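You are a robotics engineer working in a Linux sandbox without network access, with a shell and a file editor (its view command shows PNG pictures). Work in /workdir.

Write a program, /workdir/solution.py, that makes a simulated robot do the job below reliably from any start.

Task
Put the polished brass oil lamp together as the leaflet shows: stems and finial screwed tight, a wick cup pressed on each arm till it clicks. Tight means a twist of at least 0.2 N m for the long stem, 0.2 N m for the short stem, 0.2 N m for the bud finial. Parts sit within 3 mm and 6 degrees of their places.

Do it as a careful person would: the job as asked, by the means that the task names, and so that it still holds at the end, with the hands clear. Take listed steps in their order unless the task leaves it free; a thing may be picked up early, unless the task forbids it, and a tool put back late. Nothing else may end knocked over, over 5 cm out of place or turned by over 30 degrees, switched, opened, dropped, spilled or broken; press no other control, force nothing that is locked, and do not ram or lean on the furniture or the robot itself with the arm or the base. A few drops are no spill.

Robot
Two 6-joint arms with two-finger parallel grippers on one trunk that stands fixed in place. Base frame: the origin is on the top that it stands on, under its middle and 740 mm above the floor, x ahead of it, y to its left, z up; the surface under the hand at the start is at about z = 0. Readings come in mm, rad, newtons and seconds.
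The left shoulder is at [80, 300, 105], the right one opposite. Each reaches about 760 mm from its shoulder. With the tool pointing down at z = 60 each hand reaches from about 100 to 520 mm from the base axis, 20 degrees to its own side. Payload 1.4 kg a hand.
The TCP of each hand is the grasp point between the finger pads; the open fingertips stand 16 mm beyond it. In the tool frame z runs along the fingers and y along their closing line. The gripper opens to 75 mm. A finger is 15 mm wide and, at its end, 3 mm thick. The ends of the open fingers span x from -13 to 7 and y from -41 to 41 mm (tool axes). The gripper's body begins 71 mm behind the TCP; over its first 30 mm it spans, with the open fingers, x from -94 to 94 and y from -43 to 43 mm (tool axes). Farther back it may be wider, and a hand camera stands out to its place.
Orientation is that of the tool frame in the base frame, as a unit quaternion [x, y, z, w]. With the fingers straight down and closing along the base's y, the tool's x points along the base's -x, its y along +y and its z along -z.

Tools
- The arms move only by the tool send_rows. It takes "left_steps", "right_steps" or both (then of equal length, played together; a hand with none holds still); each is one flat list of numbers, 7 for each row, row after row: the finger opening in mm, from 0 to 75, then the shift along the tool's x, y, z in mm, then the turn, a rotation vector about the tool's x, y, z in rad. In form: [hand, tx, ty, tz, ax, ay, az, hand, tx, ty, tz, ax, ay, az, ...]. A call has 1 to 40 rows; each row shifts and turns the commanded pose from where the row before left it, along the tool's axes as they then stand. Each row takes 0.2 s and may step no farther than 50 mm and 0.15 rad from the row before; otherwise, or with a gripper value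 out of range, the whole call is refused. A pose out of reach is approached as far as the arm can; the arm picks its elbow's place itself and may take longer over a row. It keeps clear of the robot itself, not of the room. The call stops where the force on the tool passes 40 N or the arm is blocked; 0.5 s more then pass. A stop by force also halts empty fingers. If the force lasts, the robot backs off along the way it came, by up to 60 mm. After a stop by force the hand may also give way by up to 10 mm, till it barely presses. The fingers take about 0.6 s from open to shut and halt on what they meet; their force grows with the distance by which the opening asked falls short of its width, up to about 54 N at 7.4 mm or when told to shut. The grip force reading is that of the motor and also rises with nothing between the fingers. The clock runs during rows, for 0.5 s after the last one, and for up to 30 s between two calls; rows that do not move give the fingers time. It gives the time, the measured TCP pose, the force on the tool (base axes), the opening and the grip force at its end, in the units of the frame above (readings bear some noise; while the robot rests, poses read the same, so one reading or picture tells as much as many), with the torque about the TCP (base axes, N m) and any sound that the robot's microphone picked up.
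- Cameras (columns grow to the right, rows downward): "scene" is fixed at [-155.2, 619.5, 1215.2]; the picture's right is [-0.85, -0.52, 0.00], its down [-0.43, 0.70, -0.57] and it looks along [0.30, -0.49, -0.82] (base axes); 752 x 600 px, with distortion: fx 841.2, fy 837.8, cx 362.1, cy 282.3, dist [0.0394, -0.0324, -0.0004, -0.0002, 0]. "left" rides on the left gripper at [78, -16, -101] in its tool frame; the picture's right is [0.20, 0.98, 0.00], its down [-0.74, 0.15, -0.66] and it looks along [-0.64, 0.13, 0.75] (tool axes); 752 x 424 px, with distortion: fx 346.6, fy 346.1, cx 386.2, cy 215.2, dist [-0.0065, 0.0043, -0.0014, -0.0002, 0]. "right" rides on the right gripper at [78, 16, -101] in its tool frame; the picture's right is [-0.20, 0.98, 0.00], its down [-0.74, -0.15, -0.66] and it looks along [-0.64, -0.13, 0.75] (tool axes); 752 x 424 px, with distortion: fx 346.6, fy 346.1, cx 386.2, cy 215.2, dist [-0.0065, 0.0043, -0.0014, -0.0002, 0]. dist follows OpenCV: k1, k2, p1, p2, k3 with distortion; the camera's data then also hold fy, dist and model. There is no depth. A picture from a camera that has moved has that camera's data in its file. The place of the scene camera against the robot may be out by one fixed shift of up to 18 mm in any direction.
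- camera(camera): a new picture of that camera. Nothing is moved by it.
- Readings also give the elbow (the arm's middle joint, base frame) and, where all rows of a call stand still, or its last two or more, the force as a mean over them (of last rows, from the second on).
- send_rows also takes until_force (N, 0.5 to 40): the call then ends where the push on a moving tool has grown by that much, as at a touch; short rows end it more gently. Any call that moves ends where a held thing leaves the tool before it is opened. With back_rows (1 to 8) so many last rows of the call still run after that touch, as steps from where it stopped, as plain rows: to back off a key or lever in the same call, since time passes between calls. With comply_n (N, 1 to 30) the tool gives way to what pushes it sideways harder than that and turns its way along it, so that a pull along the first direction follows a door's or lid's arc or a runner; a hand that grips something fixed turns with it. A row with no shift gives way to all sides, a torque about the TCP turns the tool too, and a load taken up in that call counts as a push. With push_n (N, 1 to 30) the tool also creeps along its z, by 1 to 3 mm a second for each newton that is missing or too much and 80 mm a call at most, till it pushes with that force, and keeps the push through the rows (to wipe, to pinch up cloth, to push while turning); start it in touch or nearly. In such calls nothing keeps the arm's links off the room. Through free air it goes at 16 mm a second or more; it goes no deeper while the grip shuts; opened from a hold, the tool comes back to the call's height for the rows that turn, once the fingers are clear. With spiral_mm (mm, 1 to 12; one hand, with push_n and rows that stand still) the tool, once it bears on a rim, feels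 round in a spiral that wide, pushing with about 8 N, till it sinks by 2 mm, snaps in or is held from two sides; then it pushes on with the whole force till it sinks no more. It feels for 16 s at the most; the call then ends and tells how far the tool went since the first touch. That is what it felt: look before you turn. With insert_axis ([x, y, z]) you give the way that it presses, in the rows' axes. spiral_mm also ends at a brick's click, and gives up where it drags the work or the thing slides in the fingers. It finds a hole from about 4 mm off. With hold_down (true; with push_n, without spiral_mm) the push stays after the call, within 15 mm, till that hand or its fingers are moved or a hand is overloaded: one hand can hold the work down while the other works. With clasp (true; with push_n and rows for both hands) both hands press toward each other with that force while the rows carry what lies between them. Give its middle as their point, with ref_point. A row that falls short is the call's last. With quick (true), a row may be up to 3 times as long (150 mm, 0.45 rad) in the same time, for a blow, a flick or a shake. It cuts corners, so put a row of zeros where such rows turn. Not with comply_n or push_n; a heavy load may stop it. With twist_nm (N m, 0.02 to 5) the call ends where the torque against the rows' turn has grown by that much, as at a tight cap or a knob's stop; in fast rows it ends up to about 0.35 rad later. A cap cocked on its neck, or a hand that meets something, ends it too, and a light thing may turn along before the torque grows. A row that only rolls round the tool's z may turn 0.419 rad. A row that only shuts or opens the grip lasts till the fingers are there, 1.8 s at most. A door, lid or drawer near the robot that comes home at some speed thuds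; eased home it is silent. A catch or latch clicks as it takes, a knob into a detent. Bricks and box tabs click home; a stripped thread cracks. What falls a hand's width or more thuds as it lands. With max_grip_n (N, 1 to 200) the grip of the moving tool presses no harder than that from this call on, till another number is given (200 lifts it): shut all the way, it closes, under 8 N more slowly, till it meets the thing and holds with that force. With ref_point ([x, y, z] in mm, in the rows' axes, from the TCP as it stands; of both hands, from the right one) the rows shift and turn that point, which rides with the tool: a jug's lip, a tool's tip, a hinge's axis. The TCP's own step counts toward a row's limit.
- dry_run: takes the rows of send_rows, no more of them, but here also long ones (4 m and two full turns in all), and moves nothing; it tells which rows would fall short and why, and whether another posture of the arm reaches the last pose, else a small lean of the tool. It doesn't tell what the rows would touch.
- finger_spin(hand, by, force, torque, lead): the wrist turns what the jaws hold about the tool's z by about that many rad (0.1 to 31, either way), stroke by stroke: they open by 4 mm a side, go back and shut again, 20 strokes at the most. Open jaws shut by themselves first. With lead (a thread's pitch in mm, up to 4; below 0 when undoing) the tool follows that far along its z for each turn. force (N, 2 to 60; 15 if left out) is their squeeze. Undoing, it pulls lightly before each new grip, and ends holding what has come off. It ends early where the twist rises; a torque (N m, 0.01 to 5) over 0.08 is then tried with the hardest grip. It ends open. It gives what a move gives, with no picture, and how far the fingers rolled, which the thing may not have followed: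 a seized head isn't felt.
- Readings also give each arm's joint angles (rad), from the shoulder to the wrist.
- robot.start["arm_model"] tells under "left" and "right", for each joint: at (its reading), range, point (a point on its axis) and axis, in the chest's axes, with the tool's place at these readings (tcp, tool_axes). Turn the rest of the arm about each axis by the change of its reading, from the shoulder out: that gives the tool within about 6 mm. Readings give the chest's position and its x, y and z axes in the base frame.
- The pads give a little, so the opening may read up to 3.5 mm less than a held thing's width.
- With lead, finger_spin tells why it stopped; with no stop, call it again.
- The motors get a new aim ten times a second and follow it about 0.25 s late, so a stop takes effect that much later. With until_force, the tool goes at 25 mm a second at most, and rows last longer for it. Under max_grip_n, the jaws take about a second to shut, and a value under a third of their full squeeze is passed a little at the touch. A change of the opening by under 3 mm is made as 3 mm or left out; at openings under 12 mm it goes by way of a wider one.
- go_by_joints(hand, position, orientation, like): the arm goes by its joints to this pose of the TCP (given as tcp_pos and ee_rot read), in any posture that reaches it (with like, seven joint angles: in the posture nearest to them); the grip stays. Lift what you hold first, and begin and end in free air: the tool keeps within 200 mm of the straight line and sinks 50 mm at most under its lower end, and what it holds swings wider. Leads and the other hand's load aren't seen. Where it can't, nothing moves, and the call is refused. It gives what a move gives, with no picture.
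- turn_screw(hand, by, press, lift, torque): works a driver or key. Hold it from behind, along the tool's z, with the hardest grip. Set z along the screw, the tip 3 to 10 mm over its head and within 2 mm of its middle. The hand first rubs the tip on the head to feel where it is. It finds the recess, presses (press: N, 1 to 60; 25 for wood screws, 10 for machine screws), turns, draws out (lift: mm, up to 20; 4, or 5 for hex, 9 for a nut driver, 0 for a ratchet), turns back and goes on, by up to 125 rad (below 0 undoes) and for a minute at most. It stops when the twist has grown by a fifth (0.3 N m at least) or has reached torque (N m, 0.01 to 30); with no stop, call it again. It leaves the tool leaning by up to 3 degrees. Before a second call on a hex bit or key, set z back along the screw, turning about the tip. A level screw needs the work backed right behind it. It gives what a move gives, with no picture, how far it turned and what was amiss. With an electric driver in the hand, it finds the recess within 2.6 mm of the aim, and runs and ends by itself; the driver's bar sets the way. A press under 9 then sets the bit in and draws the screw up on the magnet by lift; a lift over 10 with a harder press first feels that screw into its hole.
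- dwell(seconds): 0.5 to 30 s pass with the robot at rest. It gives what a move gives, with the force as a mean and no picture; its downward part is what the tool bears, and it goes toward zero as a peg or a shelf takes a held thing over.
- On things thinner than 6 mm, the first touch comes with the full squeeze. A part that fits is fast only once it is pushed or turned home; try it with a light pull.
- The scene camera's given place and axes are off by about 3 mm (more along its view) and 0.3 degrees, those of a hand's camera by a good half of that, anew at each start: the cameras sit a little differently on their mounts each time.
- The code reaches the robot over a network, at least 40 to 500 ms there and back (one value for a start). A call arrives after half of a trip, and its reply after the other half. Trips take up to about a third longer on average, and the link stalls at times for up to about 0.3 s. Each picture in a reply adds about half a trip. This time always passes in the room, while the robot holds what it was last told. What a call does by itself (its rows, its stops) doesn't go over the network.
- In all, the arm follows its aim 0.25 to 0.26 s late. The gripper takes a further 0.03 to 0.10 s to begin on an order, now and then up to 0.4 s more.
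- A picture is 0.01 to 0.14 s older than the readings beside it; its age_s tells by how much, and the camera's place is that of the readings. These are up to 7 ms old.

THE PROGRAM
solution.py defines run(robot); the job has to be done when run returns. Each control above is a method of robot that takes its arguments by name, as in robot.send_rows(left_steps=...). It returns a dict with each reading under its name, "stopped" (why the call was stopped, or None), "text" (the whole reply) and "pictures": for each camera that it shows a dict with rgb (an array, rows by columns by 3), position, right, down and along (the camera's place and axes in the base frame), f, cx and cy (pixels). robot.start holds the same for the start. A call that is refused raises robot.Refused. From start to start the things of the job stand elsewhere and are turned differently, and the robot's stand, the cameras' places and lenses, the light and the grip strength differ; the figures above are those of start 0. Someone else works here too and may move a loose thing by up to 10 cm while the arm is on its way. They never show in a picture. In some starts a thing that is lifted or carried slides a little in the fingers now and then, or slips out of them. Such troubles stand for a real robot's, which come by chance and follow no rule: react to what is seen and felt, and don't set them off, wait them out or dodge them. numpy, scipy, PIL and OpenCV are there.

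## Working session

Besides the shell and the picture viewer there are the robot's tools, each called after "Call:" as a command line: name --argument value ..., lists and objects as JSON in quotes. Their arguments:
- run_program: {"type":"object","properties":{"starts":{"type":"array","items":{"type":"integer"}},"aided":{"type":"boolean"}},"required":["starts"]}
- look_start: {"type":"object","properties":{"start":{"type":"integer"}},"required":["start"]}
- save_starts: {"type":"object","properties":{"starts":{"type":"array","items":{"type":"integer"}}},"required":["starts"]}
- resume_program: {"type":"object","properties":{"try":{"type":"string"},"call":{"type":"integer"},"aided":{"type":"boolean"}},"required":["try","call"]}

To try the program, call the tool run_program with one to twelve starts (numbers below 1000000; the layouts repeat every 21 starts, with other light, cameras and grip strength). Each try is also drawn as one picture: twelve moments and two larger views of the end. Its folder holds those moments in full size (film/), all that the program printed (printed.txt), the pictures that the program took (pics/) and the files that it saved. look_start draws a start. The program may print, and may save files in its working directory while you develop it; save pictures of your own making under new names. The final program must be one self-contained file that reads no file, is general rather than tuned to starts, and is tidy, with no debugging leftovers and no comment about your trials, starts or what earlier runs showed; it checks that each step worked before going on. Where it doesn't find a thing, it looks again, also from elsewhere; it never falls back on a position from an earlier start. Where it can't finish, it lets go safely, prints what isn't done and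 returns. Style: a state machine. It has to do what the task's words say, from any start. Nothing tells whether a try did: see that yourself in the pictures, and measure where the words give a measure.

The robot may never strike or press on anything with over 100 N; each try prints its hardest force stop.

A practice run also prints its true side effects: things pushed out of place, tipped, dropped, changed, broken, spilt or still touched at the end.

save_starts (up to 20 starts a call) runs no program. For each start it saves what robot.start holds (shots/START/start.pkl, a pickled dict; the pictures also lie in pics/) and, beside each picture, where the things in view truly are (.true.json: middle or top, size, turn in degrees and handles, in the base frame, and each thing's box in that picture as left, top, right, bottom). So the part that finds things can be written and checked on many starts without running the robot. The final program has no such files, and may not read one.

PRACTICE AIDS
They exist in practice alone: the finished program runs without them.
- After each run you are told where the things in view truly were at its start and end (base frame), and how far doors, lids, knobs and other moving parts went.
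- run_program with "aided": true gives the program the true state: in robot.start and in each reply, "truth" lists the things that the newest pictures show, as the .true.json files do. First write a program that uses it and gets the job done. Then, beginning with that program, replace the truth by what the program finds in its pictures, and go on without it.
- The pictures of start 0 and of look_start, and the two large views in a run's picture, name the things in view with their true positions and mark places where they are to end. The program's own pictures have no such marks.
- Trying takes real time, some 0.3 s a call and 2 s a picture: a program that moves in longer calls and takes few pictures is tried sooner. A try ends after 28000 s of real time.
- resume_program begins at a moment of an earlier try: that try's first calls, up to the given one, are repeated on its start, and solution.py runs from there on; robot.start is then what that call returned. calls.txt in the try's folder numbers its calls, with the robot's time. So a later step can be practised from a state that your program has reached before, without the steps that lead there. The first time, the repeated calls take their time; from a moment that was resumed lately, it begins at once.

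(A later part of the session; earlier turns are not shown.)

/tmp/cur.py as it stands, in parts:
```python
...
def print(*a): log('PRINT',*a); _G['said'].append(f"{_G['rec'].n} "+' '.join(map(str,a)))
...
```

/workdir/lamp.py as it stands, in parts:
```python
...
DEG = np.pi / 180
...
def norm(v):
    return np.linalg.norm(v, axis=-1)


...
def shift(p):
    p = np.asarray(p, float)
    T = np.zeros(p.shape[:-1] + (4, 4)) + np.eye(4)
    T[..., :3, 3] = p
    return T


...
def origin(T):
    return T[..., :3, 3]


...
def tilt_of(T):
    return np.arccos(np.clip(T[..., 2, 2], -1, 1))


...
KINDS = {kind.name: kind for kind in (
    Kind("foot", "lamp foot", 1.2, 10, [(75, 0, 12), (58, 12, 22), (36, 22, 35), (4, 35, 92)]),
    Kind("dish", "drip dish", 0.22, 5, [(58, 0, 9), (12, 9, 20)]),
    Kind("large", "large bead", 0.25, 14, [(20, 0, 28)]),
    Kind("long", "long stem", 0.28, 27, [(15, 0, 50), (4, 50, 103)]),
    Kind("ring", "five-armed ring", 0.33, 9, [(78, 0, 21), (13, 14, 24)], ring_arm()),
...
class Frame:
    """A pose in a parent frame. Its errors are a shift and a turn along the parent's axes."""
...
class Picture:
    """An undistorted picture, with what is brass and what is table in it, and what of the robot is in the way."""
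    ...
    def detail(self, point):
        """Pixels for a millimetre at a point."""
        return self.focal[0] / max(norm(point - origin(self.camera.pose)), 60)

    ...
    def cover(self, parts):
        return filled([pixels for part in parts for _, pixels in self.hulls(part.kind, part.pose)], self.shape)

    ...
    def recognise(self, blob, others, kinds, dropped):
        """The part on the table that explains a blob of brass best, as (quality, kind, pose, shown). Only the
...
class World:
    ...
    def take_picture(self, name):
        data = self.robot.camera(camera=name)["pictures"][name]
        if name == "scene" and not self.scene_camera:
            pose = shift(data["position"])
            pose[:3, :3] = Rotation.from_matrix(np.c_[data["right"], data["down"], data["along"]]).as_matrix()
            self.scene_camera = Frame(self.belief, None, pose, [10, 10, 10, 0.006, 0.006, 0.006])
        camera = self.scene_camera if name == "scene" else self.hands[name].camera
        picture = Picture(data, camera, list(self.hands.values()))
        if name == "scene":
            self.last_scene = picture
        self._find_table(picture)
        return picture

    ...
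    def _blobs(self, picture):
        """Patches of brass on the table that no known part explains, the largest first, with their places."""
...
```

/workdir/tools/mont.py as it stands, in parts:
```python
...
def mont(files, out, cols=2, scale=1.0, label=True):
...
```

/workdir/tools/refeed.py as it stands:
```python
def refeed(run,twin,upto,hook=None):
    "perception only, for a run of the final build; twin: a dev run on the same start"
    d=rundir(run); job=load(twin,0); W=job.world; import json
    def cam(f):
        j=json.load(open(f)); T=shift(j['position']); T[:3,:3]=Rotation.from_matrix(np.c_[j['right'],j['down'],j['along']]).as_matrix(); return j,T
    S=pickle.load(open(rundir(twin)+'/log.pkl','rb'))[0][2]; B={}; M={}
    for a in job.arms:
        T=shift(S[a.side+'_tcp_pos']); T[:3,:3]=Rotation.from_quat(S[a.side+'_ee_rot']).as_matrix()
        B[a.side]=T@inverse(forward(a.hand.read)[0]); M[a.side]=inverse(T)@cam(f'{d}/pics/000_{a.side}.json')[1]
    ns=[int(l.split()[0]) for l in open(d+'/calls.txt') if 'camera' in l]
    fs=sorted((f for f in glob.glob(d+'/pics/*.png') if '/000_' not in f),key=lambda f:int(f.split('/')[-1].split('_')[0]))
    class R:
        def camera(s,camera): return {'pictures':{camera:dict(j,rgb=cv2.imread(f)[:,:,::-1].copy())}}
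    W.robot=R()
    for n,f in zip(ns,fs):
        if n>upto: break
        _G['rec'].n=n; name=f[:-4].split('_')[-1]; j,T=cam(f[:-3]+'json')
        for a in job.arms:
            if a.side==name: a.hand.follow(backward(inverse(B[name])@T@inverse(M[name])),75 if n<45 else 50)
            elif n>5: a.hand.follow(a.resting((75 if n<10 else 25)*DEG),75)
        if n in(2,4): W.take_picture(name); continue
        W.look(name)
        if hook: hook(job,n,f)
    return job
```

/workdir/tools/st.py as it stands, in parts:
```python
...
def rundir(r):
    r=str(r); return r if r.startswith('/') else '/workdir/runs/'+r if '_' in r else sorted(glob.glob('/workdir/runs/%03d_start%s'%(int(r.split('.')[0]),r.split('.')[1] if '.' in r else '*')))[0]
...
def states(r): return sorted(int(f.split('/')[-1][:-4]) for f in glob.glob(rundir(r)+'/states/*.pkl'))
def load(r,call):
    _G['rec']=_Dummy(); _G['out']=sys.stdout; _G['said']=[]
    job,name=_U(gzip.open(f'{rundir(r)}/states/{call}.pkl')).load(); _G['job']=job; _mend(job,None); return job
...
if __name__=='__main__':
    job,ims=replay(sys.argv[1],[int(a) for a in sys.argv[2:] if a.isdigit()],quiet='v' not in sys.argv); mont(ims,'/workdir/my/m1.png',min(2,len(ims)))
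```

Call:
run_program --starts '[52,53,54,55,56,57,58,59,60,61,62,63]'

```text
start 52: the program ran to its end; ended at 3199 s after 1698 calls; force stops 0; side effects: none; picture: runs/039_start52/film.png
truly, at the start (base frame, mm): lamp foot middle [436.0, 39.0, 46.0], turned 96.0 degrees; wide drip dish middle [265.0, 383.0, 10.0], turned 92.0 degrees; large bead middle [455.0, 177.0, 14.0], turned -31.0 degrees; five-armed ring middle [447.0, -211.0, 12.0], turned -16.0 degrees; small bead middle [414.0, 259.0, 10.0], turned 132.0 degrees; small star dish middle [467.0, 348.0, 11.0], turned 107.0 degrees; long stem middle [249.0, 110.0, 14.0], turned -155.0 degrees; short stem middle [348.0, 179.0, 13.0], turned 176.0 degrees; wick cup middle [428.0, -79.0, 11.0], turned 4.0 degrees; wick cup middle [222.0, 40.0, 11.0], turned -176.0 degrees; wick cup middle [238.0, -124.0, 11.0], turned 129.0 degrees; wick cup middle [229.0, -41.0, 11.0], turned -75.0 degrees; wick cup middle [254.0, -343.0, 11.0], turned 145.0 degrees; leaflet middle [676.0, 103.0, 133.0], turned -86.0 degrees
truly, at the end (base frame, mm): lamp foot middle [283.0, -18.0, 46.0], turned 7.0 degrees; wide drip dish middle [283.0, -18.0, 44.0], turned -55.0 degrees; large bead middle [283.0, -17.0, 68.0], turned -178.0 degrees; five-armed ring middle [281.0, -24.0, 144.0], turned -21.0 degrees; small bead middle [283.0, -18.0, 166.0], turned 0.0 degrees; small star dish middle [283.0, -17.0, 225.0], turned -19.0 degrees; long stem middle [283.0, -18.0, 133.0], turned 106.0 degrees; short stem middle [283.0, -18.0, 210.0], turned -140.0 degrees; bud finial middle [283.0, -18.0, 263.0], turned -135.0 degrees; wick cup middle [259.0, -81.0, 157.0], turned -5.0 degrees; wick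 cup middle [336.0, -60.0, 157.0], turned -53.0 degrees; wick cup middle [215.0, -14.0, 157.0], turned 141.0 degrees; wick cup middle [266.0, 48.0, 157.0], turned 165.0 degrees
pick: the wick cup slipped out of the fingers
put_down: the wick cup slipped out of the fingers
fit: the wick cup slipped out of the fingers
choose: a part is nowhere to be seen
Not done: wick cup

start 53: the program ran to its end; ended at 1669 s after 1112 calls; force stops 0; side effects: none; picture: runs/039_start53/film.png
truly, at the start (base frame, mm): lamp foot middle [189.0, 123.0, 46.0], turned -31.0 degrees; wide drip dish middle [219.0, 340.0, 10.0], turned -170.0 degrees; large bead middle [524.0, 188.0, 14.0], turned -65.0 degrees; five-armed ring middle [471.0, -250.0, 12.0], turned 3.0 degrees; small bead middle [429.0, 78.0, 10.0], turned 92.0 degrees; small star dish middle [362.0, 339.0, 11.0], turned -117.0 degrees; long stem middle [550.0, 351.0, 14.0], turned -169.0 degrees; short stem middle [422.0, -113.0, 13.0], turned 87.0 degrees; bud finial middle [449.0, -402.0, 13.0], turned -80.0 degrees; wick cup middle [243.0, -76.0, 11.0], turned -15.0 degrees; wick cup middle [308.0, -94.0, 11.0], turned 22.0 degrees; wick cup middle [285.0, -192.0, 11.0], turned -84.0 degrees; wick cup middle [523.0, -52.0, 11.0], turned -56.0 degrees; wick cup middle [334.0, -402.0, 11.0], turned -100.0 degrees; leaflet middle [691.0, -2.0, 133.0], turned -89.0 degrees
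truly, at the end (base frame, mm): lamp foot middle [247.0, 36.0, 46.0], turned 16.0 degrees; wide drip dish middle [246.0, 37.0, 44.0], turned 57.0 degrees; large bead middle [247.0, 36.0, 68.0], turned -110.0 degrees; five-armed ring middle [252.0, 33.0, 144.0], turned 58.0 degrees; small bead middle [247.0, 36.0, 166.0], turned 18.0 degrees; small star dish middle [246.0, 37.0, 225.0], turned -156.0 degrees; long stem middle [247.0, 36.0, 133.0], turned 80.0 degrees; short stem middle [247.0, 36.0, 210.0], turned -117.0 degrees; bud finial middle [247.0, 36.0, 263.0], turned -119.0 degrees; wick cup middle [221.0, 100.0, 157.0], turned -69.0 degrees; wick cup middle [230.0, -29.0, 157.0], turned 0.0 degrees; wick cup middle [179.0, 32.0, 157.0], turned -92.0 degrees; wick cup middle [304.0, 1.0, 157.0], turned 23.0 degrees; wick cup middle [298.0, 81.0, 157.0], turned -170.0 degrees
pick: the long stem is not where it was seen

start 54: the program ran to its end; ended at 1766 s after 1128 calls; force stops 0; side effects: none; picture: runs/039_start54/film.png
truly, at the start (base frame, mm): lamp foot middle [269.0, 137.0, 46.0], turned 85.0 degrees; wide drip dish middle [382.0, 306.0, 10.0], turned -108.0 degrees; large bead middle [263.0, 4.0, 14.0], turned 4.0 degrees; five-armed ring middle [424.0, -289.0, 12.0], turned 167.0 degrees; small bead middle [334.0, -44.0, 10.0], turned 14.0 degrees; small star dish middle [550.0, 308.0, 11.0], turned -69.0 degrees; long stem middle [250.0, 445.0, 14.0], turned -178.0 degrees; short stem middle [417.0, -39.0, 13.0], turned -29.0 degrees; bud finial middle [270.0, -84.0, 13.0], turned 68.0 degrees; wick cup middle [445.0, -147.0, 11.0], turned -174.0 degrees; wick cup middle [292.0, -297.0, 11.0], turned -3.0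 degrees; wick cup middle [200.0, -333.0, 11.0], turned 164.0 degrees; wick cup middle [411.0, 121.0, 11.0], turned 3.0 degrees; wick cup middle [117.0, -51.0, 11.0], turned 156.0 degrees; leaflet middle [682.0, -39.0, 133.0], turned -86.0 degrees
truly, at the end (base frame, mm): lamp foot middle [255.0, 8.0, 46.0], turned 141.0 degrees; wide drip dish middle [255.0, 7.0, 44.0], turned -160.0 degrees; large bead middle [254.0, 9.0, 68.0], turned 20.0 degrees; five-armed ring middle [249.0, 9.0, 144.0], turned -98.0 degrees; small bead middle [254.0, 9.0, 166.0], turned 48.0 degrees; small star dish middle [255.0, 8.0, 225.0], turned -98.0 degrees; long stem middle [255.0, 8.0, 133.0], turned 132.0 degrees; short stem middle [255.0, 8.0, 210.0], turned 119.0 degrees; bud finial middle [255.0, 8.0, 263.0], turned -105.0 degrees; wick cup middle [188.0, 17.0, 157.0], turned 65.0 degrees; wick cup middle [315.0, 40.0, 157.0], turned 157.0 degrees; wick cup middle [226.0, -54.0, 157.0], turned 98.0 degrees

start 55: the program ran to its end; ended at 1796 s after 1039 calls; force stops 0; side effects: none; picture: runs/039_start55/film.png
truly, at the start (base frame, mm): lamp foot middle [372.0, 107.0, 46.0], turned 179.0 degrees; wide drip dish middle [249.0, 444.0, 10.0], turned 103.0 degrees; large bead middle [548.0, 346.0, 14.0], turned 87.0 degrees; five-armed ring middle [459.0, -197.0, 12.0], turned -102.0 degrees; small bead middle [224.0, 236.0, 10.0], turned 105.0 degrees; small star dish middle [465.0, 505.0, 11.0], turned -34.0 degrees; long stem middle [516.0, 160.0, 14.0], turned -3.0 degrees; short stem middle [473.0, 351.0, 13.0], turned -142.0 degrees; bud finial middle [552.0, 1.0, 13.0], turned -66.0 degrees; wick cup middle [405.0, 265.0,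 11.0], turned 110.0 degrees; wick cup middle [206.0, 158.0, 11.0], turned 79.0 degrees; wick cup middle [453.0, -394.0, 11.0], turned 78.0 degrees; wick cup middle [174.0, -246.0, 11.0], turned -173.0 degrees; leaflet middle [697.0, 109.0, 133.0], turned -90.0 degrees
truly, at the end (base frame, mm): lamp foot middle [279.0, 6.0, 46.0], turned 172.0 degrees; wide drip dish middle [279.0, 6.0, 44.0], turned -33.0 degrees; large bead middle [279.0, 6.0, 68.0], turned 10.0 degrees; five-armed ring middle [272.0, 7.0, 144.0], turned -98.0 degrees; small bead middle [279.0, 6.0, 166.0], turned 20.0 degrees; small star dish middle [279.0, 6.0, 225.0], turned -100.0 degrees; long stem middle [279.0, 6.0, 133.0], turned 91.0 degrees; short stem middle [279.0, 6.0, 210.0], turned 95.0 degrees; bud finial middle [279.0, 6.0, 263.0], turned -136.0 degrees; wick cup middle [339.0, 38.0, 157.0], turned 8.0 degrees; wick cup middle [267.0, 73.0, 157.0], turned 101.0 degrees; wick cup middle [249.0, -55.0, 157.0], turned -137.0 degrees; wick cup middle [328.0, -41.0, 157.0], turned -168.0 degrees; wick cup middle [212.0, 16.0, 157.0], turned -68.0 degrees

start 56: the program ran to its end; ended at 1945 s after 1136 calls; force stops 0; side effects: none; picture: runs/039_start56/film.png
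truly, at the start (base frame, mm): lamp foot middle [343.0, 29.0, 46.0], turned -1.0 degrees; wide drip dish middle [203.0, 415.0, 10.0], turned -46.0 degrees; large bead middle [406.0, 179.0, 14.0], turned -177.0 degrees; five-armed ring middle [367.0, -201.0, 12.0], turned -29.0 degrees; small bead middle [340.0, 191.0, 10.0], turned 112.0 degrees; small star dish middle [405.0, 289.0, 11.0], turned 71.0 degrees; long stem middle [335.0, 527.0, 14.0], turned -100.0 degrees; short stem middle [475.0, 54.0, 13.0], turned 50.0 degrees; bud finial middle [544.0, -318.0, 13.0], turned 84.0 degrees; wick cup middle [552.0, -143.0, 11.0], turned -15.0 degrees; wick cup middle [293.0, -367.0, 11.0], turned -33.0 degrees; wick cup middle [176.0, -92.0, 11.0], turned 107.0 degrees; wick cup middle [513.0, -16.0, 11.0], turned 154.0 degrees; wick cup middle [241.0, 201.0, 11.0], turned 104.0 degrees; leaflet middle [664.0, 143.0, 133.0], turned -88.0 degrees
truly, at the end (base frame, mm): lamp foot middle [283.0, -4.0, 46.0], turned -33.0 degrees; wide drip dish middle [283.0, -4.0, 44.0], turned 147.0 degrees; large bead middle [282.0, -3.0, 68.0], turned 142.0 degrees; five-armed ring middle [281.0, -10.0, 144.0], turned -21.0 degrees; small bead middle [283.0, -4.0, 166.0], turned 75.0 degrees; small star dish middle [282.0, -4.0, 225.0], turned 52.0 degrees; short stem middle [283.0, -4.0, 210.0], turned 119.0 degrees; bud finial middle [283.0, -4.0, 263.0], turned -88.0 degrees; wick cup middle [336.0, -46.0, 157.0], turned 69.0 degrees; wick cup middle [340.0, 33.0, 157.0], turned -54.0 degrees; wick cup middle [259.0, -67.0, 157.0], turned 79.0 degrees; wick cup middle [215.0, 0.0, 157.0], turned 166.0 degrees; wick cup middle [266.0, 62.0, 157.0], turned 121.0 degrees
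fit: the bud finial slipped out of the fingers

start 57: the program ran to its end; ended at 1682 s after 1056 calls; force stops 0; side effects: none; picture: runs/039_start57/film.png
truly, at the start (base frame, mm): lamp foot middle [401.0, 108.0, 46.0], turned 89.0 degrees; wide drip dish middle [285.0, 468.0, 10.0], turned 170.0 degrees; large bead middle [241.0, 206.0, 14.0], turned -113.0 degrees; five-armed ring middle [474.0, -189.0, 12.0], turned -78.0 degrees; small bead middle [406.0, 330.0, 10.0], turned 35.0 degrees; small star dish middle [512.0, 487.0, 11.0], turned 61.0 degrees; long stem middle [336.0, 260.0, 14.0], turned 165.0 degrees; short stem middle [531.0, 91.0, 13.0], turned -131.0 degrees; bud finial middle [159.0, -54.0, 13.0], turned -76.0 degrees; wick cup middle [340.0, -338.0, 11.0], turned -59.0 degrees; wick cup middle [190.0, 44.0, 11.0], turned 11.0 degrees; wick cup middle [142.0, -136.0, 11.0], turned -130.0 degrees; wick cup middle [247.0, -191.0, 11.0], turned -159.0 degrees; wick cup middle [261.0, -265.0, 11.0], turned 139.0 degrees; leaflet middle [699.0, 77.0, 133.0], turned -91.0 degrees
truly, at the end (base frame, mm): lamp foot middle [295.0, -29.0, 46.0], turned 79.0 degrees; wide drip dish middle [295.0, -29.0, 44.0], turned 52.0 degrees; large bead middle [295.0, -28.0, 68.0], turned 139.0 degrees; five-armed ring middle [293.0, -34.0, 144.0], turned -25.0 degrees; small bead middle [295.0, -29.0, 166.0], turned -41.0 degrees; small star dish middle [295.0, -29.0, 225.0], turned -27.0 degrees; long stem middle [295.0, -29.0, 133.0], turned 118.0 degrees; short stem middle [295.0, -29.0, 210.0], turned 95.0 degrees; bud finial middle [295.0, -29.0, 263.0], turned 129.0 degrees; wick cup middle [355.0, 5.0, 157.0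], turned -89.0 degrees; wick cup middle [283.0, 38.0, 157.0], turned -39.0 degrees; wick cup middle [228.0, -20.0, 157.0], turned -75.0 degrees; wick cup middle [267.0, -90.0, 157.0], turned -172.0 degrees; wick cup middle [345.0, -75.0, 157.0], turned 178.0 degrees
pick: the drip dish slipped out of the fingers
fit: the star dish slipped out of the fingers

start 58: the program ran to its end; ended at 1915 s after 1084 calls; force stops 0; side effects: none; picture: runs/039_start58/film.png
truly, at the start (base frame, mm): lamp foot middle [468.0, 10.0, 46.0], turned -69.0 degrees; wide drip dish middle [339.0, 460.0, 10.0], turned -145.0 degrees; large bead middle [425.0, 302.0, 14.0], turned 3.0 degrees; five-armed ring middle [477.0, -231.0, 12.0], turned -107.0 degrees; small bead middle [250.0, 79.0, 10.0], turned 65.0 degrees; small star dish middle [459.0, 194.0, 11.0], turned -47.0 degrees; long stem middle [329.0, 170.0, 14.0], turned -79.0 degrees; short stem middle [233.0, 195.0, 13.0], turned -78.0 degrees; bud finial middle [419.0, -403.0, 13.0], turned 83.0 degrees; wick cup middle [221.0, -254.0, 11.0], turned -109.0 degrees; wick cup middle [291.0, -246.0, 11.0], turned 88.0 degrees; wick cup middle [286.0, -75.0, 11.0], turned -115.0 degrees; wick cup middle [270.0, 11.0, 11.0], turned -99.0 degrees; wick cup middle [111.0, -106.0, 11.0], turned 120.0 degrees; leaflet middle [700.0, 39.0, 133.0], turned -91.0 degrees
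truly, at the end (base frame, mm): lamp foot middle [309.0, -41.0, 46.0], turned -61.0 degrees; wide drip dish middle [308.0, -40.0, 44.0], turned 132.0 degrees; large bead middle [308.0, -40.0, 68.0], turned -56.0 degrees; five-armed ring middle [302.0, -40.0, 144.0], turned -97.0 degrees; small bead middle [308.0, -40.0, 166.0], turned -102.0 degrees; small star dish middle [308.0, -41.0, 225.0], turned -94.0 degrees; long stem middle [309.0, -41.0, 133.0], turned 111.0 degrees; short stem middle [309.0, -41.0, 210.0], turned 119.0 degrees; bud finial middle [309.0, -41.0, 263.0], turned -125.0 degrees; wick cup middle [368.0, -8.0, 157.0], turned -126.0 degrees; wick cup middle [295.0, 26.0, 157.0], turned 45.0 degrees; wick cup middle [358.0, -87.0, 157.0], turned -110.0 degrees; wick cup middle [280.0, -103.0, 157.0], turned -36.0 degrees; wick cup middle [241.0, -33.0, 157.0], turned -143.0 degrees

start 59: the program ran to its end; ended at 1661 s after 1083 calls; force stops 0; side effects: none; picture: runs/039_start59/film.png
truly, at the start (base frame, mm): lamp foot middle [370.0, 100.0, 46.0], turned -90.0 degrees; wide drip dish middle [168.0, 425.0, 10.0], turned 75.0 degrees; large bead middle [209.0, 188.0, 14.0], turned 24.0 degrees; five-armed ring middle [462.0, -133.0, 12.0], turned -105.0 degrees; small bead middle [237.0, 86.0, 10.0], turned 101.0 degrees; small star dish middle [328.0, 413.0, 11.0], turned 179.0 degrees; long stem middle [377.0, 273.0, 14.0], turned 161.0 degrees; short stem middle [278.0, 530.0, 13.0], turned -176.0 degrees; bud finial middle [495.0, -270.0, 13.0], turned -87.0 degrees; wick cup middle [119.0, -14.0, 11.0], turned 40.0 degrees; wick cup middle [272.0, -37.0, 11.0], turned 75.0 degrees; wick cup middle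 [397.0, -312.0, 11.0], turned -42.0 degrees; wick cup middle [503.0, 79.0, 11.0], turned 133.0 degrees; wick cup middle [204.0, -133.0, 11.0], turned 174.0 degrees; leaflet middle [673.0, 104.0, 133.0], turned -88.0 degrees
truly, at the end (base frame, mm): lamp foot middle [292.0, -25.0, 46.0], turned -102.0 degrees; wide drip dish middle [292.0, -25.0, 44.0], turned -97.0 degrees; large bead middle [292.0, -25.0, 68.0], turned -24.0 degrees; five-armed ring middle [286.0, -24.0, 144.0], turned -95.0 degrees; small bead middle [292.0, -25.0, 166.0], turned 112.0 degrees; small star dish middle [293.0, -25.0, 225.0], turned 122.0 degrees; long stem middle [292.0, -25.0, 133.0], turned 124.0 degrees; short stem middle [292.0, -25.0, 210.0], turned 127.0 degrees; bud finial middle [292.0, -25.0, 263.0], turned -122.0 degrees; wick cup middle [277.0, 42.0, 157.0], turned 81.0 degrees; wick cup middle [225.0, -19.0, 157.0], turned 30.0 degrees; wick cup middle [344.0, -69.0, 157.0], turned 72.0 degrees; wick cup middle [351.0, 11.0, 157.0], turned 51.0 degrees; wick cup middle [266.0, -87.0, 157.0], turned 145.0 degrees

start 60: the program ran to its end; ended at 1543 s after 1054 calls; force stops 0; side effects: none; picture: runs/039_start60/film.png
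truly, at the start (base frame, mm): lamp foot middle [389.0, 169.0, 46.0], turned 140.0 degrees; wide drip dish middle [165.0, 478.0, 10.0], turned -27.0 degrees; large bead middle [418.0, 313.0, 14.0], turned -8.0 degrees; five-armed ring middle [452.0, -46.0, 12.0], turned -93.0 degrees; small bead middle [343.0, 429.0, 10.0], turned -106.0 degrees; small star dish middle [538.0, 583.0, 11.0], turned 41.0 degrees; long stem middle [278.0, 355.0, 14.0], turned -10.0 degrees; short stem middle [300.0, 547.0, 13.0], turned 5.0 degrees; bud finial middle [297.0, -233.0, 13.0], turned -60.0 degrees; wick cup middle [165.0, 12.0, 11.0], turned -14.0 degrees; wick cup middle [297.0, 4.0, 11.0], turned -49.0 degrees; wick cup middle [133.0, -95.0, 11.0], turned 142.0 degrees; wick cup middle [224.0, 179.0, 11.0], turned 136.0 degrees; wick cup middle [451.0, -220.0, 11.0], turned 131.0 degrees; leaflet middle [648.0, 170.0, 133.0], turned -91.0 degrees
truly, at the end (base frame, mm): lamp foot middle [267.0, 5.0, 46.0], turned 111.0 degrees; wide drip dish middle [268.0, 4.0, 44.0], turned 145.0 degrees; large bead middle [267.0, 5.0, 68.0], turned -63.0 degrees; five-armed ring middle [261.0, 5.0, 144.0], turned -95.0 degrees; small bead middle [268.0, 5.0, 166.0], turned 122.0 degrees; small star dish middle [267.0, 4.0, 225.0], turned -23.0 degrees; long stem middle [267.0, 5.0, 133.0], turned 127.0 degrees; short stem middle [267.0, 5.0, 210.0], turned 107.0 degrees; bud finial middle [267.0, 5.0, 263.0], turned -118.0 degrees; wick cup middle [199.0, 10.0, 157.0], turned 26.0 degrees; wick cup middle [325.0, 40.0, 157.0], turned -171.0 degrees; wick cup middle [241.0, -59.0, 157.0], turned 92.0 degrees; wick cup middle [251.0, 70.0, 157.0], turned 163.0 degrees; wick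 cup middle [319.0, -40.0, 157.0], turned -143.0 degrees

start 61: the program ran to its end; ended at 2035 s after 1208 calls; force stops 0; side effects: none; picture: runs/039_start61/film.png
truly, at the start (base frame, mm): lamp foot middle [379.0, 209.0, 46.0], turned -8.0 degrees; wide drip dish middle [345.0, 615.0, 10.0], turned -109.0 degrees; large bead middle [418.0, 343.0, 14.0], turned -29.0 degrees; five-armed ring middle [524.0, -118.0, 12.0], turned 83.0 degrees; small bead middle [517.0, 325.0, 10.0], turned -67.0 degrees; small star dish middle [544.0, 526.0, 11.0], turned -174.0 degrees; long stem middle [282.0, 470.0, 14.0], turned -17.0 degrees; short stem middle [532.0, 143.0, 13.0], turned 157.0 degrees; bud finial middle [104.0, -103.0, 13.0], turned -116.0 degrees; wick cup middle [228.0, -89.0, 11.0], turned 170.0 degrees; wick cup middle [381.0, -34.0, 11.0], turned 5.0 degrees; wick cup middle [164.0, 194.0, 11.0], turned 82.0 degrees; wick cup middle [182.0, 44.0, 11.0], turned 28.0 degrees; leaflet middle [696.0, 231.0, 133.0], turned -91.0 degrees
truly, at the end (base frame, mm): lamp foot middle [272.0, 42.0, 46.0], turned -36.0 degrees; wide drip dish middle [271.0, 41.0, 44.0], turned -179.0 degrees; large bead middle [271.0, 42.0, 68.0], turned -112.0 degrees; five-armed ring middle [278.0, 44.0, 144.0], turned 112.0 degrees; small bead middle [272.0, 42.0, 166.0], turned -153.0 degrees; small star dish middle [272.0, 41.0, 225.0], turned 108.0 degrees; long stem middle [272.0, 42.0, 133.0], turned 127.0 degrees; short stem middle [272.0, 42.0, 210.0], turned 47.0 degrees; bud finial middle [272.0, 42.0, 263.0], turned -118.0 degrees; wick cup middle [267.0, 110.0, 157.0], turned 82.0 degrees; wick cup middle [236.0, -16.0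, 157.0], turned -63.0 degrees; wick cup middle [335.0, 67.0, 157.0], turned 5.0 degrees; wick cup middle [206.0, 58.0, 157.0], turned -176.0 degrees; wick cup middle [316.0, -10.0, 157.0], turned 21.0 degrees
fit: the short stem slipped out of the fingers
pick: the short stem slipped out of the fingers

start 62: the program ran to its end; ended at 2043 s after 1173 calls; force stops 0; side effects: none; picture: runs/039_start62/film.png
truly, at the start (base frame, mm): lamp foot middle [394.0, 117.0, 46.0], turned 26.0 degrees; wide drip dish middle [395.0, 438.0, 10.0], turned -132.0 degrees; large bead middle [703.0, 197.0, 14.0], turned 157.0 degrees; five-armed ring middle [289.0, -120.0, 12.0], turned -133.0 degrees; small bead middle [614.0, 398.0, 10.0], turned -104.0 degrees; small star dish middle [661.0, 306.0, 11.0], turned 125.0 degrees; long stem middle [497.0, 280.0, 14.0], turned 66.0 degrees; short stem middle [493.0, -7.0, 13.0], turned -137.0 degrees; wick cup middle [86.0, -136.0, 11.0], turned -40.0 degrees; wick cup middle [90.0, 117.0, 11.0], turned -134.0 degrees; wick cup middle [343.0, 296.0, 11.0], turned 167.0 degrees; wick cup middle [120.0, 49.0, 11.0], turned -30.0 degrees; wick cup middle [163.0, -276.0, 11.0], turned 0.0 degrees; leaflet middle [654.0, -98.0, 133.0], turned -136.0 degrees
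truly, at the end (base frame, mm): lamp foot middle [271.0, 10.0, 46.0], turned 22.0 degrees; wide drip dish middle [271.0, 10.0, 44.0], turned 146.0 degrees; large bead middle [271.0, 11.0, 68.0], turned 42.0 degrees; five-armed ring middle [271.0, 16.0, 144.0], turned -172.0 degrees; small bead middle [272.0, 10.0, 166.0], turned 171.0 degrees; small star dish middle [271.0, 11.0, 225.0], turned 47.0 degrees; long stem middle [271.0, 10.0, 133.0], turned 121.0 degrees; short stem middle [271.0, 10.0, 210.0], turned 86.0 degrees; bud finial middle [271.0, 10.0, 263.0], turned -105.0 degrees; wick cup middle [205.0, 22.0, 157.0], turned 46.0 degrees; wick cup middle [31.0, 177.0, 11.0], turned -176.0 degrees; wick cup middle [239.0, -50.0, 157.0], turned -149.0 degrees; wick cup middle [262.0, 77.0, 157.0], turned 5.0 degrees; wick cup middle [333.0, 39.0, 157.0], turned 33.0 degrees
fit: the wick cup slipped out of the fingers
the wick cup cannot be gripped where it lies
the wick cup cannot be gripped where it lies
the wick cup cannot be gripped where it lies
the wick cup cannot be gripped where it lies
the wick cup cannot be gripped where it lies
the wick cup cannot be gripped where it lies
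the wick cup cannot be gripped where it lies
the wick cup cannot be gripped where it lies
the wick cup cannot be gripped where it lies
the wick cup cannot be gripped where it lies
the wick cup cannot be gripped where it lies
the wick cup cannot be gripped where it lies
the wick cup cannot be gripped where it lies
the wick cup cannot be gripped where it lies
Not done: wick cup

start 63: the program ran to its end; ended at 2137 s after 1111 calls; force stops 0; side effects: none; picture: runs/039_start63/film.png
truly, at the start (base frame, mm): lamp foot middle [322.0, 39.0, 46.0], turned -5.0 degrees; wide drip dish middle [280.0, 282.0, 10.0], turned -4.0 degrees; large bead middle [391.0, 246.0, 14.0], turned 72.0 degrees; five-armed ring middle [468.0, -250.0, 12.0], turned -15.0 degrees; small bead middle [521.0, 40.0, 10.0], turned 86.0 degrees; small star dish middle [494.0, 138.0, 11.0], turned 105.0 degrees; long stem middle [86.0, 106.0, 14.0], turned -46.0 degrees; short stem middle [291.0, -87.0, 13.0], turned -163.0 degrees; bud finial middle [456.0, -431.0, 13.0], turned -61.0 degrees; wick cup middle [321.0, -250.0, 11.0], turned 125.0 degrees; wick cup middle [146.0, -51.0, 11.0], turned 23.0 degrees; wick cup middle [225.0, -223.0, 11.0], turned -63.0 degrees; wick cup middle [366.0, -472.0, 11.0], turned 112.0 degrees; wick cup middle [299.0, -389.0, 11.0], turned 164.0 degrees; leaflet middle [689.0, -51.0, 133.0], turned -88.0 degrees
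truly, at the end (base frame, mm): lamp foot middle [281.0, 33.0, 46.0], turned -21.0 degrees; wide drip dish middle [281.0, 33.0, 44.0], turned -97.0 degrees; large bead middle [281.0, 33.0, 68.0], turned 6.0 degrees; five-armed ring middle [279.0, 26.0, 144.0], turned -15.0 degrees; small bead middle [280.0, 34.0, 166.0], turned 42.0 degrees; small star dish middle [281.0, 33.0, 225.0], turned 130.0 degrees; long stem middle [281.0, 33.0, 133.0], turned 114.0 degrees; short stem middle [281.0, 33.0, 210.0], turned 115.0 degrees; bud finial middle [281.0, 33.0, 263.0], turned -120.0 degrees; wick cup middle [212.0, 29.0, 157.0], turned 145.0 degrees; wick cup middle [263.0, -33.0, 157.0], turned -22.0 degrees; wick cup middle [256.0, 96.0, 157.0], turned -41.0 degrees; wick cup middle [333.0, 75.0, 157.0], turned 87.0 degrees; wick cup middle [337.0, -4.0, 157.0], turned -9.0 degrees
```

```bash
cd /workdir; ls runs/039_start52/film runs/039_start52
```

```text
runs/039_start52:
calls.txt
film
film.png
pics
printed.txt
solution.py

runs/039_start52/film:
00_0s.png
01_95s.png
02_184s.png
03_359s.png
04_551s.png
05_845s.png
06_1168s.png
07_1692s.png
08_1977s.png
09_2345s.png
10_2724s.png
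11_3199s.png
```

View /workdir/runs/039_start52/film.png

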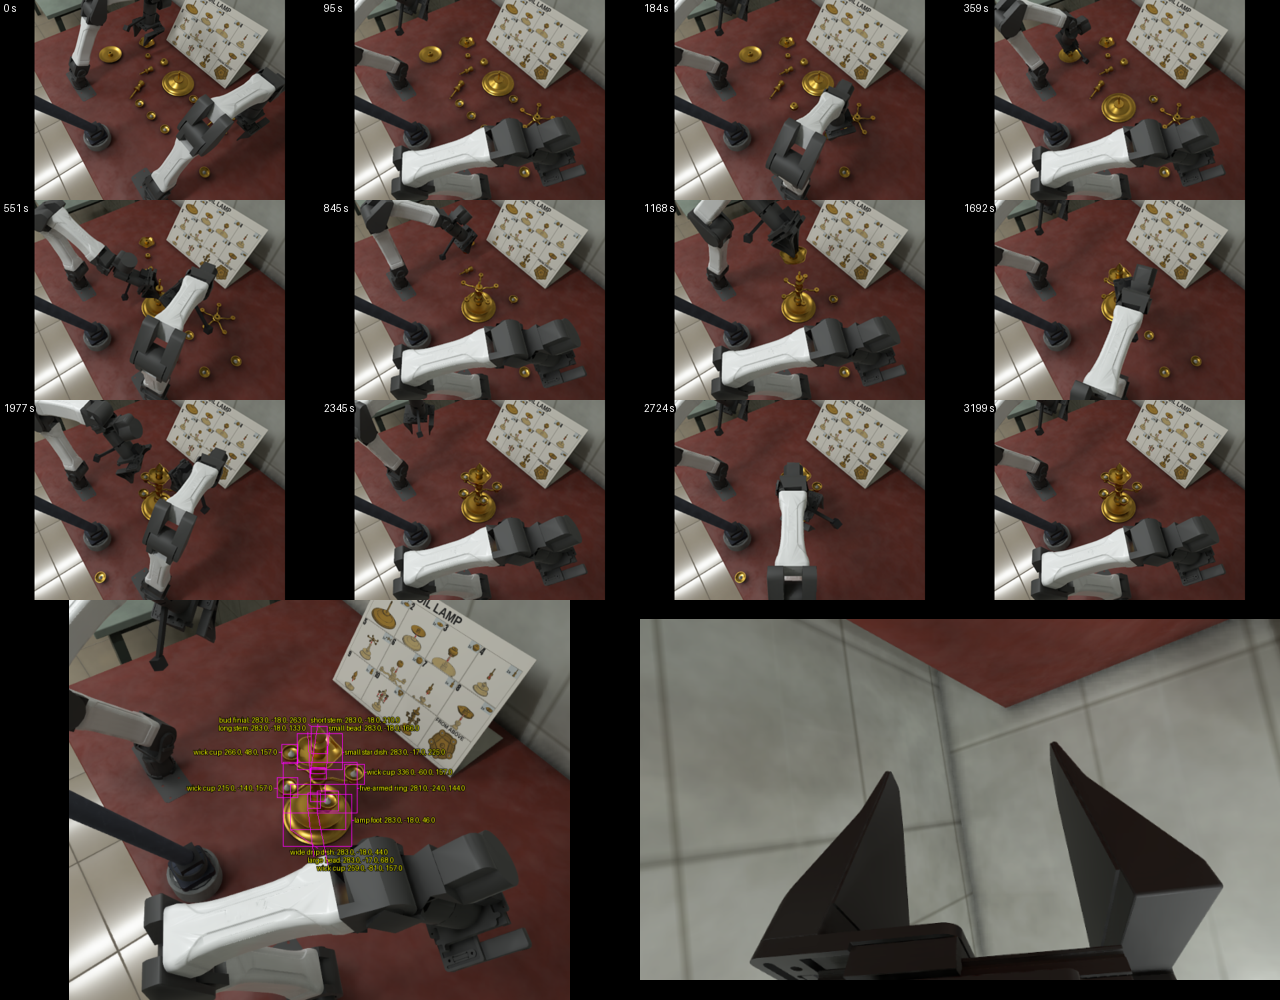

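```bash
cd /workdir; tools/py <<'E'
import json
d=rundir('39.52'); fs=sorted(glob.glob(d+'/pics/*.png'),key=lambda f:int(f.split('/')[-1].split('_')[0]))
P=np.array([-25,-135,10.]); out=[]
for f in fs:
    j=json.load(open(f[:-3]+'json')); v=P-j['position']; z=v@j['along']
    if z<50: continue
    u=np.array([v@j['right'],v@j['down']])/z*j['f']+(j['cx'],j['cy']); im=cv2.imread(f)
    if 20<u[0]<732 and 20<u[1]<im.shape[0]-20 and (norm(v)<520 or 'scene' in f) and int(f.split('/')[-1].split('_')[0])>1100:
        c=cv2.getRectSubPix(im,(180,140),tuple(u)); cv2.putText(c,f.split('/')[-1][:-4]+f' {norm(v):.0f}',(2,12),0,.4,(255,255,255)); out.append(c)
print(len(out)); mont(out[:40],'my/m1.png',8)
E
```

```text
39
```

View /workdir/my/m1.png

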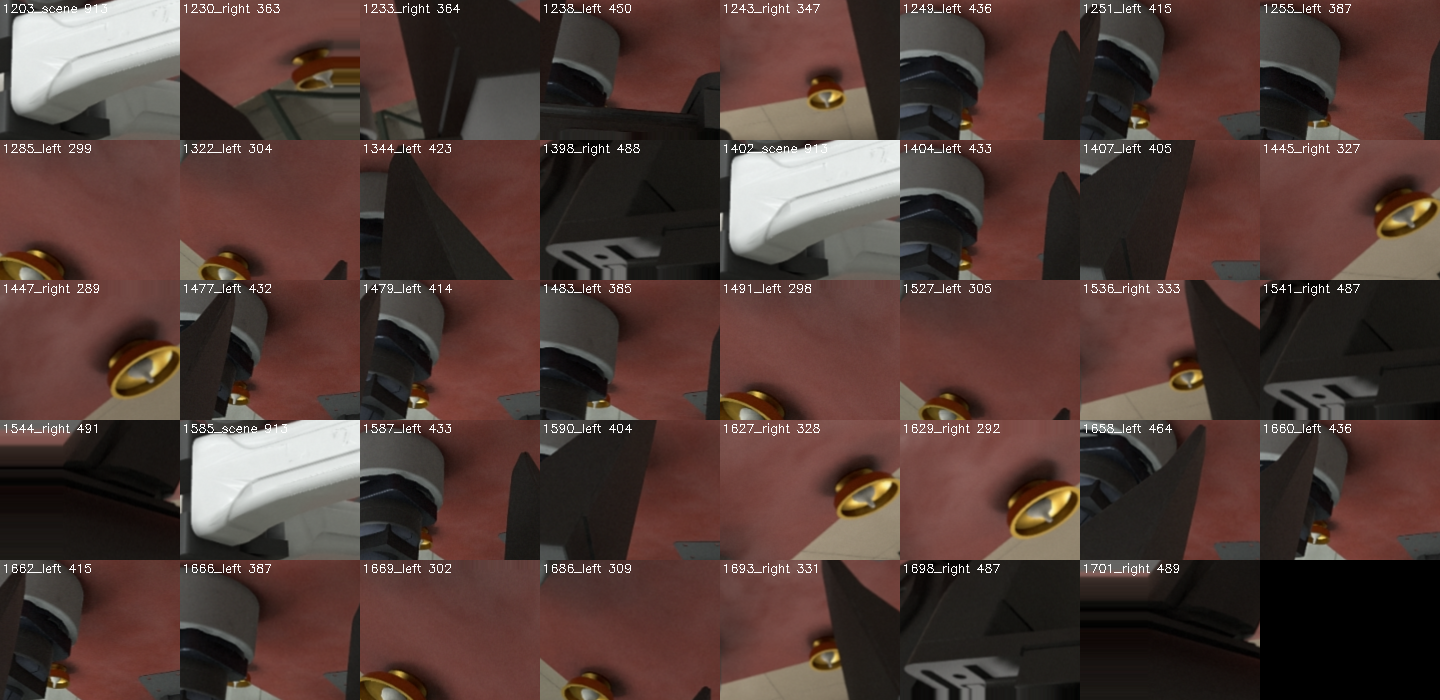

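```bash
cd /workdir && cat tools/fake.py tools/why.py; tools/py <<'E'
import json
d=rundir('39.52'); job=load('37.10',states('37.10')[-3]); W=job.world
ims=[]
for n in ('1243_right','1285_left','1322_left','1445_right','1447_right','1629_right'):
    j=json.load(open(f'{d}/pics/{n}.json')); T=shift(j['position']); T[:3,:3]=Rotation.from_matrix(np.c_[j['right'],j['down'],j['along']]).as_matrix()
    cam=Frame(W.belief,None,T,[1]*6); pic=Picture(dict(j,rgb=cv2.imread(f'{d}/pics/{n}.png')[:,:,::-1].copy()),cam,[])
    for blob,place in W._blobs(pic):
        q,k,pose,shown=pic.recognise(blob,pic.cover([]),[KINDS['cup']],{KINDS['cup']})
        print(n,place,blob.sum(),round(q,2),k and (origin(pose),round(tilt_of(pose)/DEG)),round(shown,2),round(pic.detail(place),2))
    ims.append(np.hstack([pic.rgb[:,:,::-1],np.dstack([pic.brass*255]*2+[pic.table*120.])]).astype(np.uint8))
mont(ims,'my/m1.png',2,0.5)
E
```

```text
"a Job filled from the truth of a saved start (exec inside tools/py)"
from layouts import things
class _R:
    class Refused(Exception): pass
    def __init__(s,S): s.start=S
    def camera(s,camera): return s.start
def tpose(t):
    k=KINDS[_NAME[t['name']]]; c=np.array(t['centre'],float)
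    if t['tilt']>45:
        r=k.usual_rest; P=spin('z',t['yaw']*DEG)@spin('y',r.tilt); return k,shift((c-P[:3,2]*k.height/2)*(1,1,0)+r.height*Z)@P
    return k,shift(c*(1,1,0))@spin('z',(t['yaw']+18)*DEG)
def fake(n):
    _G['rec']=_Dummy(); _G['out']=io.StringIO(); _G['said']=[]
    S=pickle.load(open(f'/workdir/shots/{n}/start.pkl','rb')); job=_G['job']=Job(_R(S)); W=job.world
    W._discover=lambda p:[]; W.look('scene'); T=things(n)
    if n+21<40: T+=[t for t in things(n+21) if not any(u['name']==t['name'] and norm(np.array(u['centre'])-t['centre'])<20 for u in T)]
    for t in T:
        if t['name']=='leaflet':
            a=wrap(t['yaw']*DEG+np.pi/2,np.pi); W.leaflet=shift(np.array(t['centre'])*(1,1,0))@spin('z',a)@shift(-96*X); W.leaflet_pixel=W.last_scene.pixels(origin(W.leaflet)); continue
        k,P=tpose(t); p=Part(W.belief,k,P,[1]*6); p.sure=True; W.parts.append(p)
        if k.name=='foot': W.foot=p
    if W.leaflet is None: W.find_leaflet()
    W.take_picture('left'); W.take_picture('right')
    return job
def why(job,part,top=3):
    kind=part.kind
    poses,pitches,awk=grasp_poses(kind,part.pose,None)
    for arm in job.arms:
        room=Room(arm,[part],alone=True)
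        q=arm.solve(approach(poses)); sp=slack(q).min(1); ok=np.flatnonzero(sp>0.04)
        print(arm.side,'poses',len(poses),'reachable',len(ok),'best slack %.2f'%sp.max())
        if len(ok):
            gap=room.clearance(q[ok].reshape(-1,6),open_width(kind)-11,None,True).reshape(len(ok),-1).min(1)
            for i in np.argsort(-gap)[:top]: print('   gap %.1f slack %.2f pitch %d awk %.1f'%(gap[i],sp[ok[i]],pitches[ok[i]],awk[ok[i]]),'z',(poses[ok[i]][:3,2]*10).round())
def listing(job):
    w=job.world
    print([(p.kind.name+('' if p.sure else '?'),*p.centre[:2].round().astype(int).tolist(),round(tilt_of(p.pose)/DEG)) for p in w.loose()],'leads',[l[:2].round().tolist() for l in w.leads],'leaflet',origin(w.leaflet_pose()),round(heading(w.leaflet[:3,0])/DEG),'site',job.site)
def near(job,arm,q,opening,without=(),top=2):
    w=job.world; names=[]; cyl=[]
    for p in w.parts:
        if p not in without and p is not arm.load:
            for c in part_cylinders(p.kind,p.pose): cyl.append(c); names.append(p.kind.name)
    cyl=np.vstack([cyl,STAND]); names+=['stand%d'%i for i in range(len(STAND))]
    c,r=arm.balls(np.array(q),opening,arm.load)
    across=distances(c[:,:2],cyl[:,:2])-cyl[:,2]; up=np.maximum(cyl[:,3]-c[:,2:],c[:,2:]-cyl[:,4])
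    g=np.where((across>0)&(up>0),np.hypot(across,up),np.maximum(across,up))-r[:,None]; g[:UPPER_ARM_BALLS,-len(STAND):]=500
    out=[]
    for j in np.argsort(g.min(0))[:top]:
        i=g[:,j].argmin(); out.append('%s %.0f ball%d %s at %s'%(names[j],g[i,j],i,apply(inverse(arm.pose_at(np.array(q))),c[i]).round(),c[i].round()))
    return ' | '.join(out)
def qs(r,n,side):
    d=[d for k,_,d in pickle.load(open(rundir(r)+'/log.pkl','rb')) if d['n']==n and k=='send_rows'][0]
    q=np.array(d[side+'_joint angles'])[[0,1,3,4,5,6]]-(0,0,0,0,np.pi/2,0); q[[0,4,5]]*=-SIDES[side]; return q
def picture(r,n):
    "job (from the state before, with the readings followed) and the Picture of call n"
    s=max(k for k in states(r) if k<n); job=load(r,s); P=Player(r,s,n+5); W=job.world
    L=[e for e in P.L if e[2]['n']<=n]
    for nm,k,d in L:
        if 'left_tcp_pos' in d:
            for a in job.arms: a.read(d)
    nm,k,d=L[-1]; c=k['camera']
    data=dict(d['pictures'][c],rgb=cv2.imread(P.files[n])[:,:,::-1].copy())
    return job,Picture(data,W.scene_camera if c=='scene' else W.hands[c].camera,list(W.hands.values()))
1243_right [ -70.6 -142.2   10. ] 784 0.99 (array([ -65.9, -142.4,   -1.3]), 1) 1.0 0.9
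1243_right [235.8 -71.3  10. ] 512 0.0 None 0.0 1.6
1243_right [104.7 290.   10. ] 389 0.0 None 0.0 0.67
1285_left [ 366.8 -234.8   10. ] 11092 0.0 None 0.0 1.06
1285_left [-119.7 -175.2   10. ] 2923 0.0 None 0.0 0.9
1322_left [ 281.1 -189.7   10. ] 14929 0.0 None 0.0 1.2
1322_left [-128.2 -187.2   10. ] 1617 0.91 (array([-119.3, -191.2,   21.5]), 89) 1.0 0.87
1445_right [ -68.7 -140.2   10. ] 2399 0.0 None 0.0 0.97
1445_right [335.4 -61.6  10. ] 214 0.56 (array([318.5, -72.4,  19.1]), 90) 1.0 1.1
1447_right [ -71. -140.   10.] 3299 0.0 None 0.0 1.07
1629_right [ -70.9 -139.8   10. ] 3212 0.0 None 0.0 1.07
```

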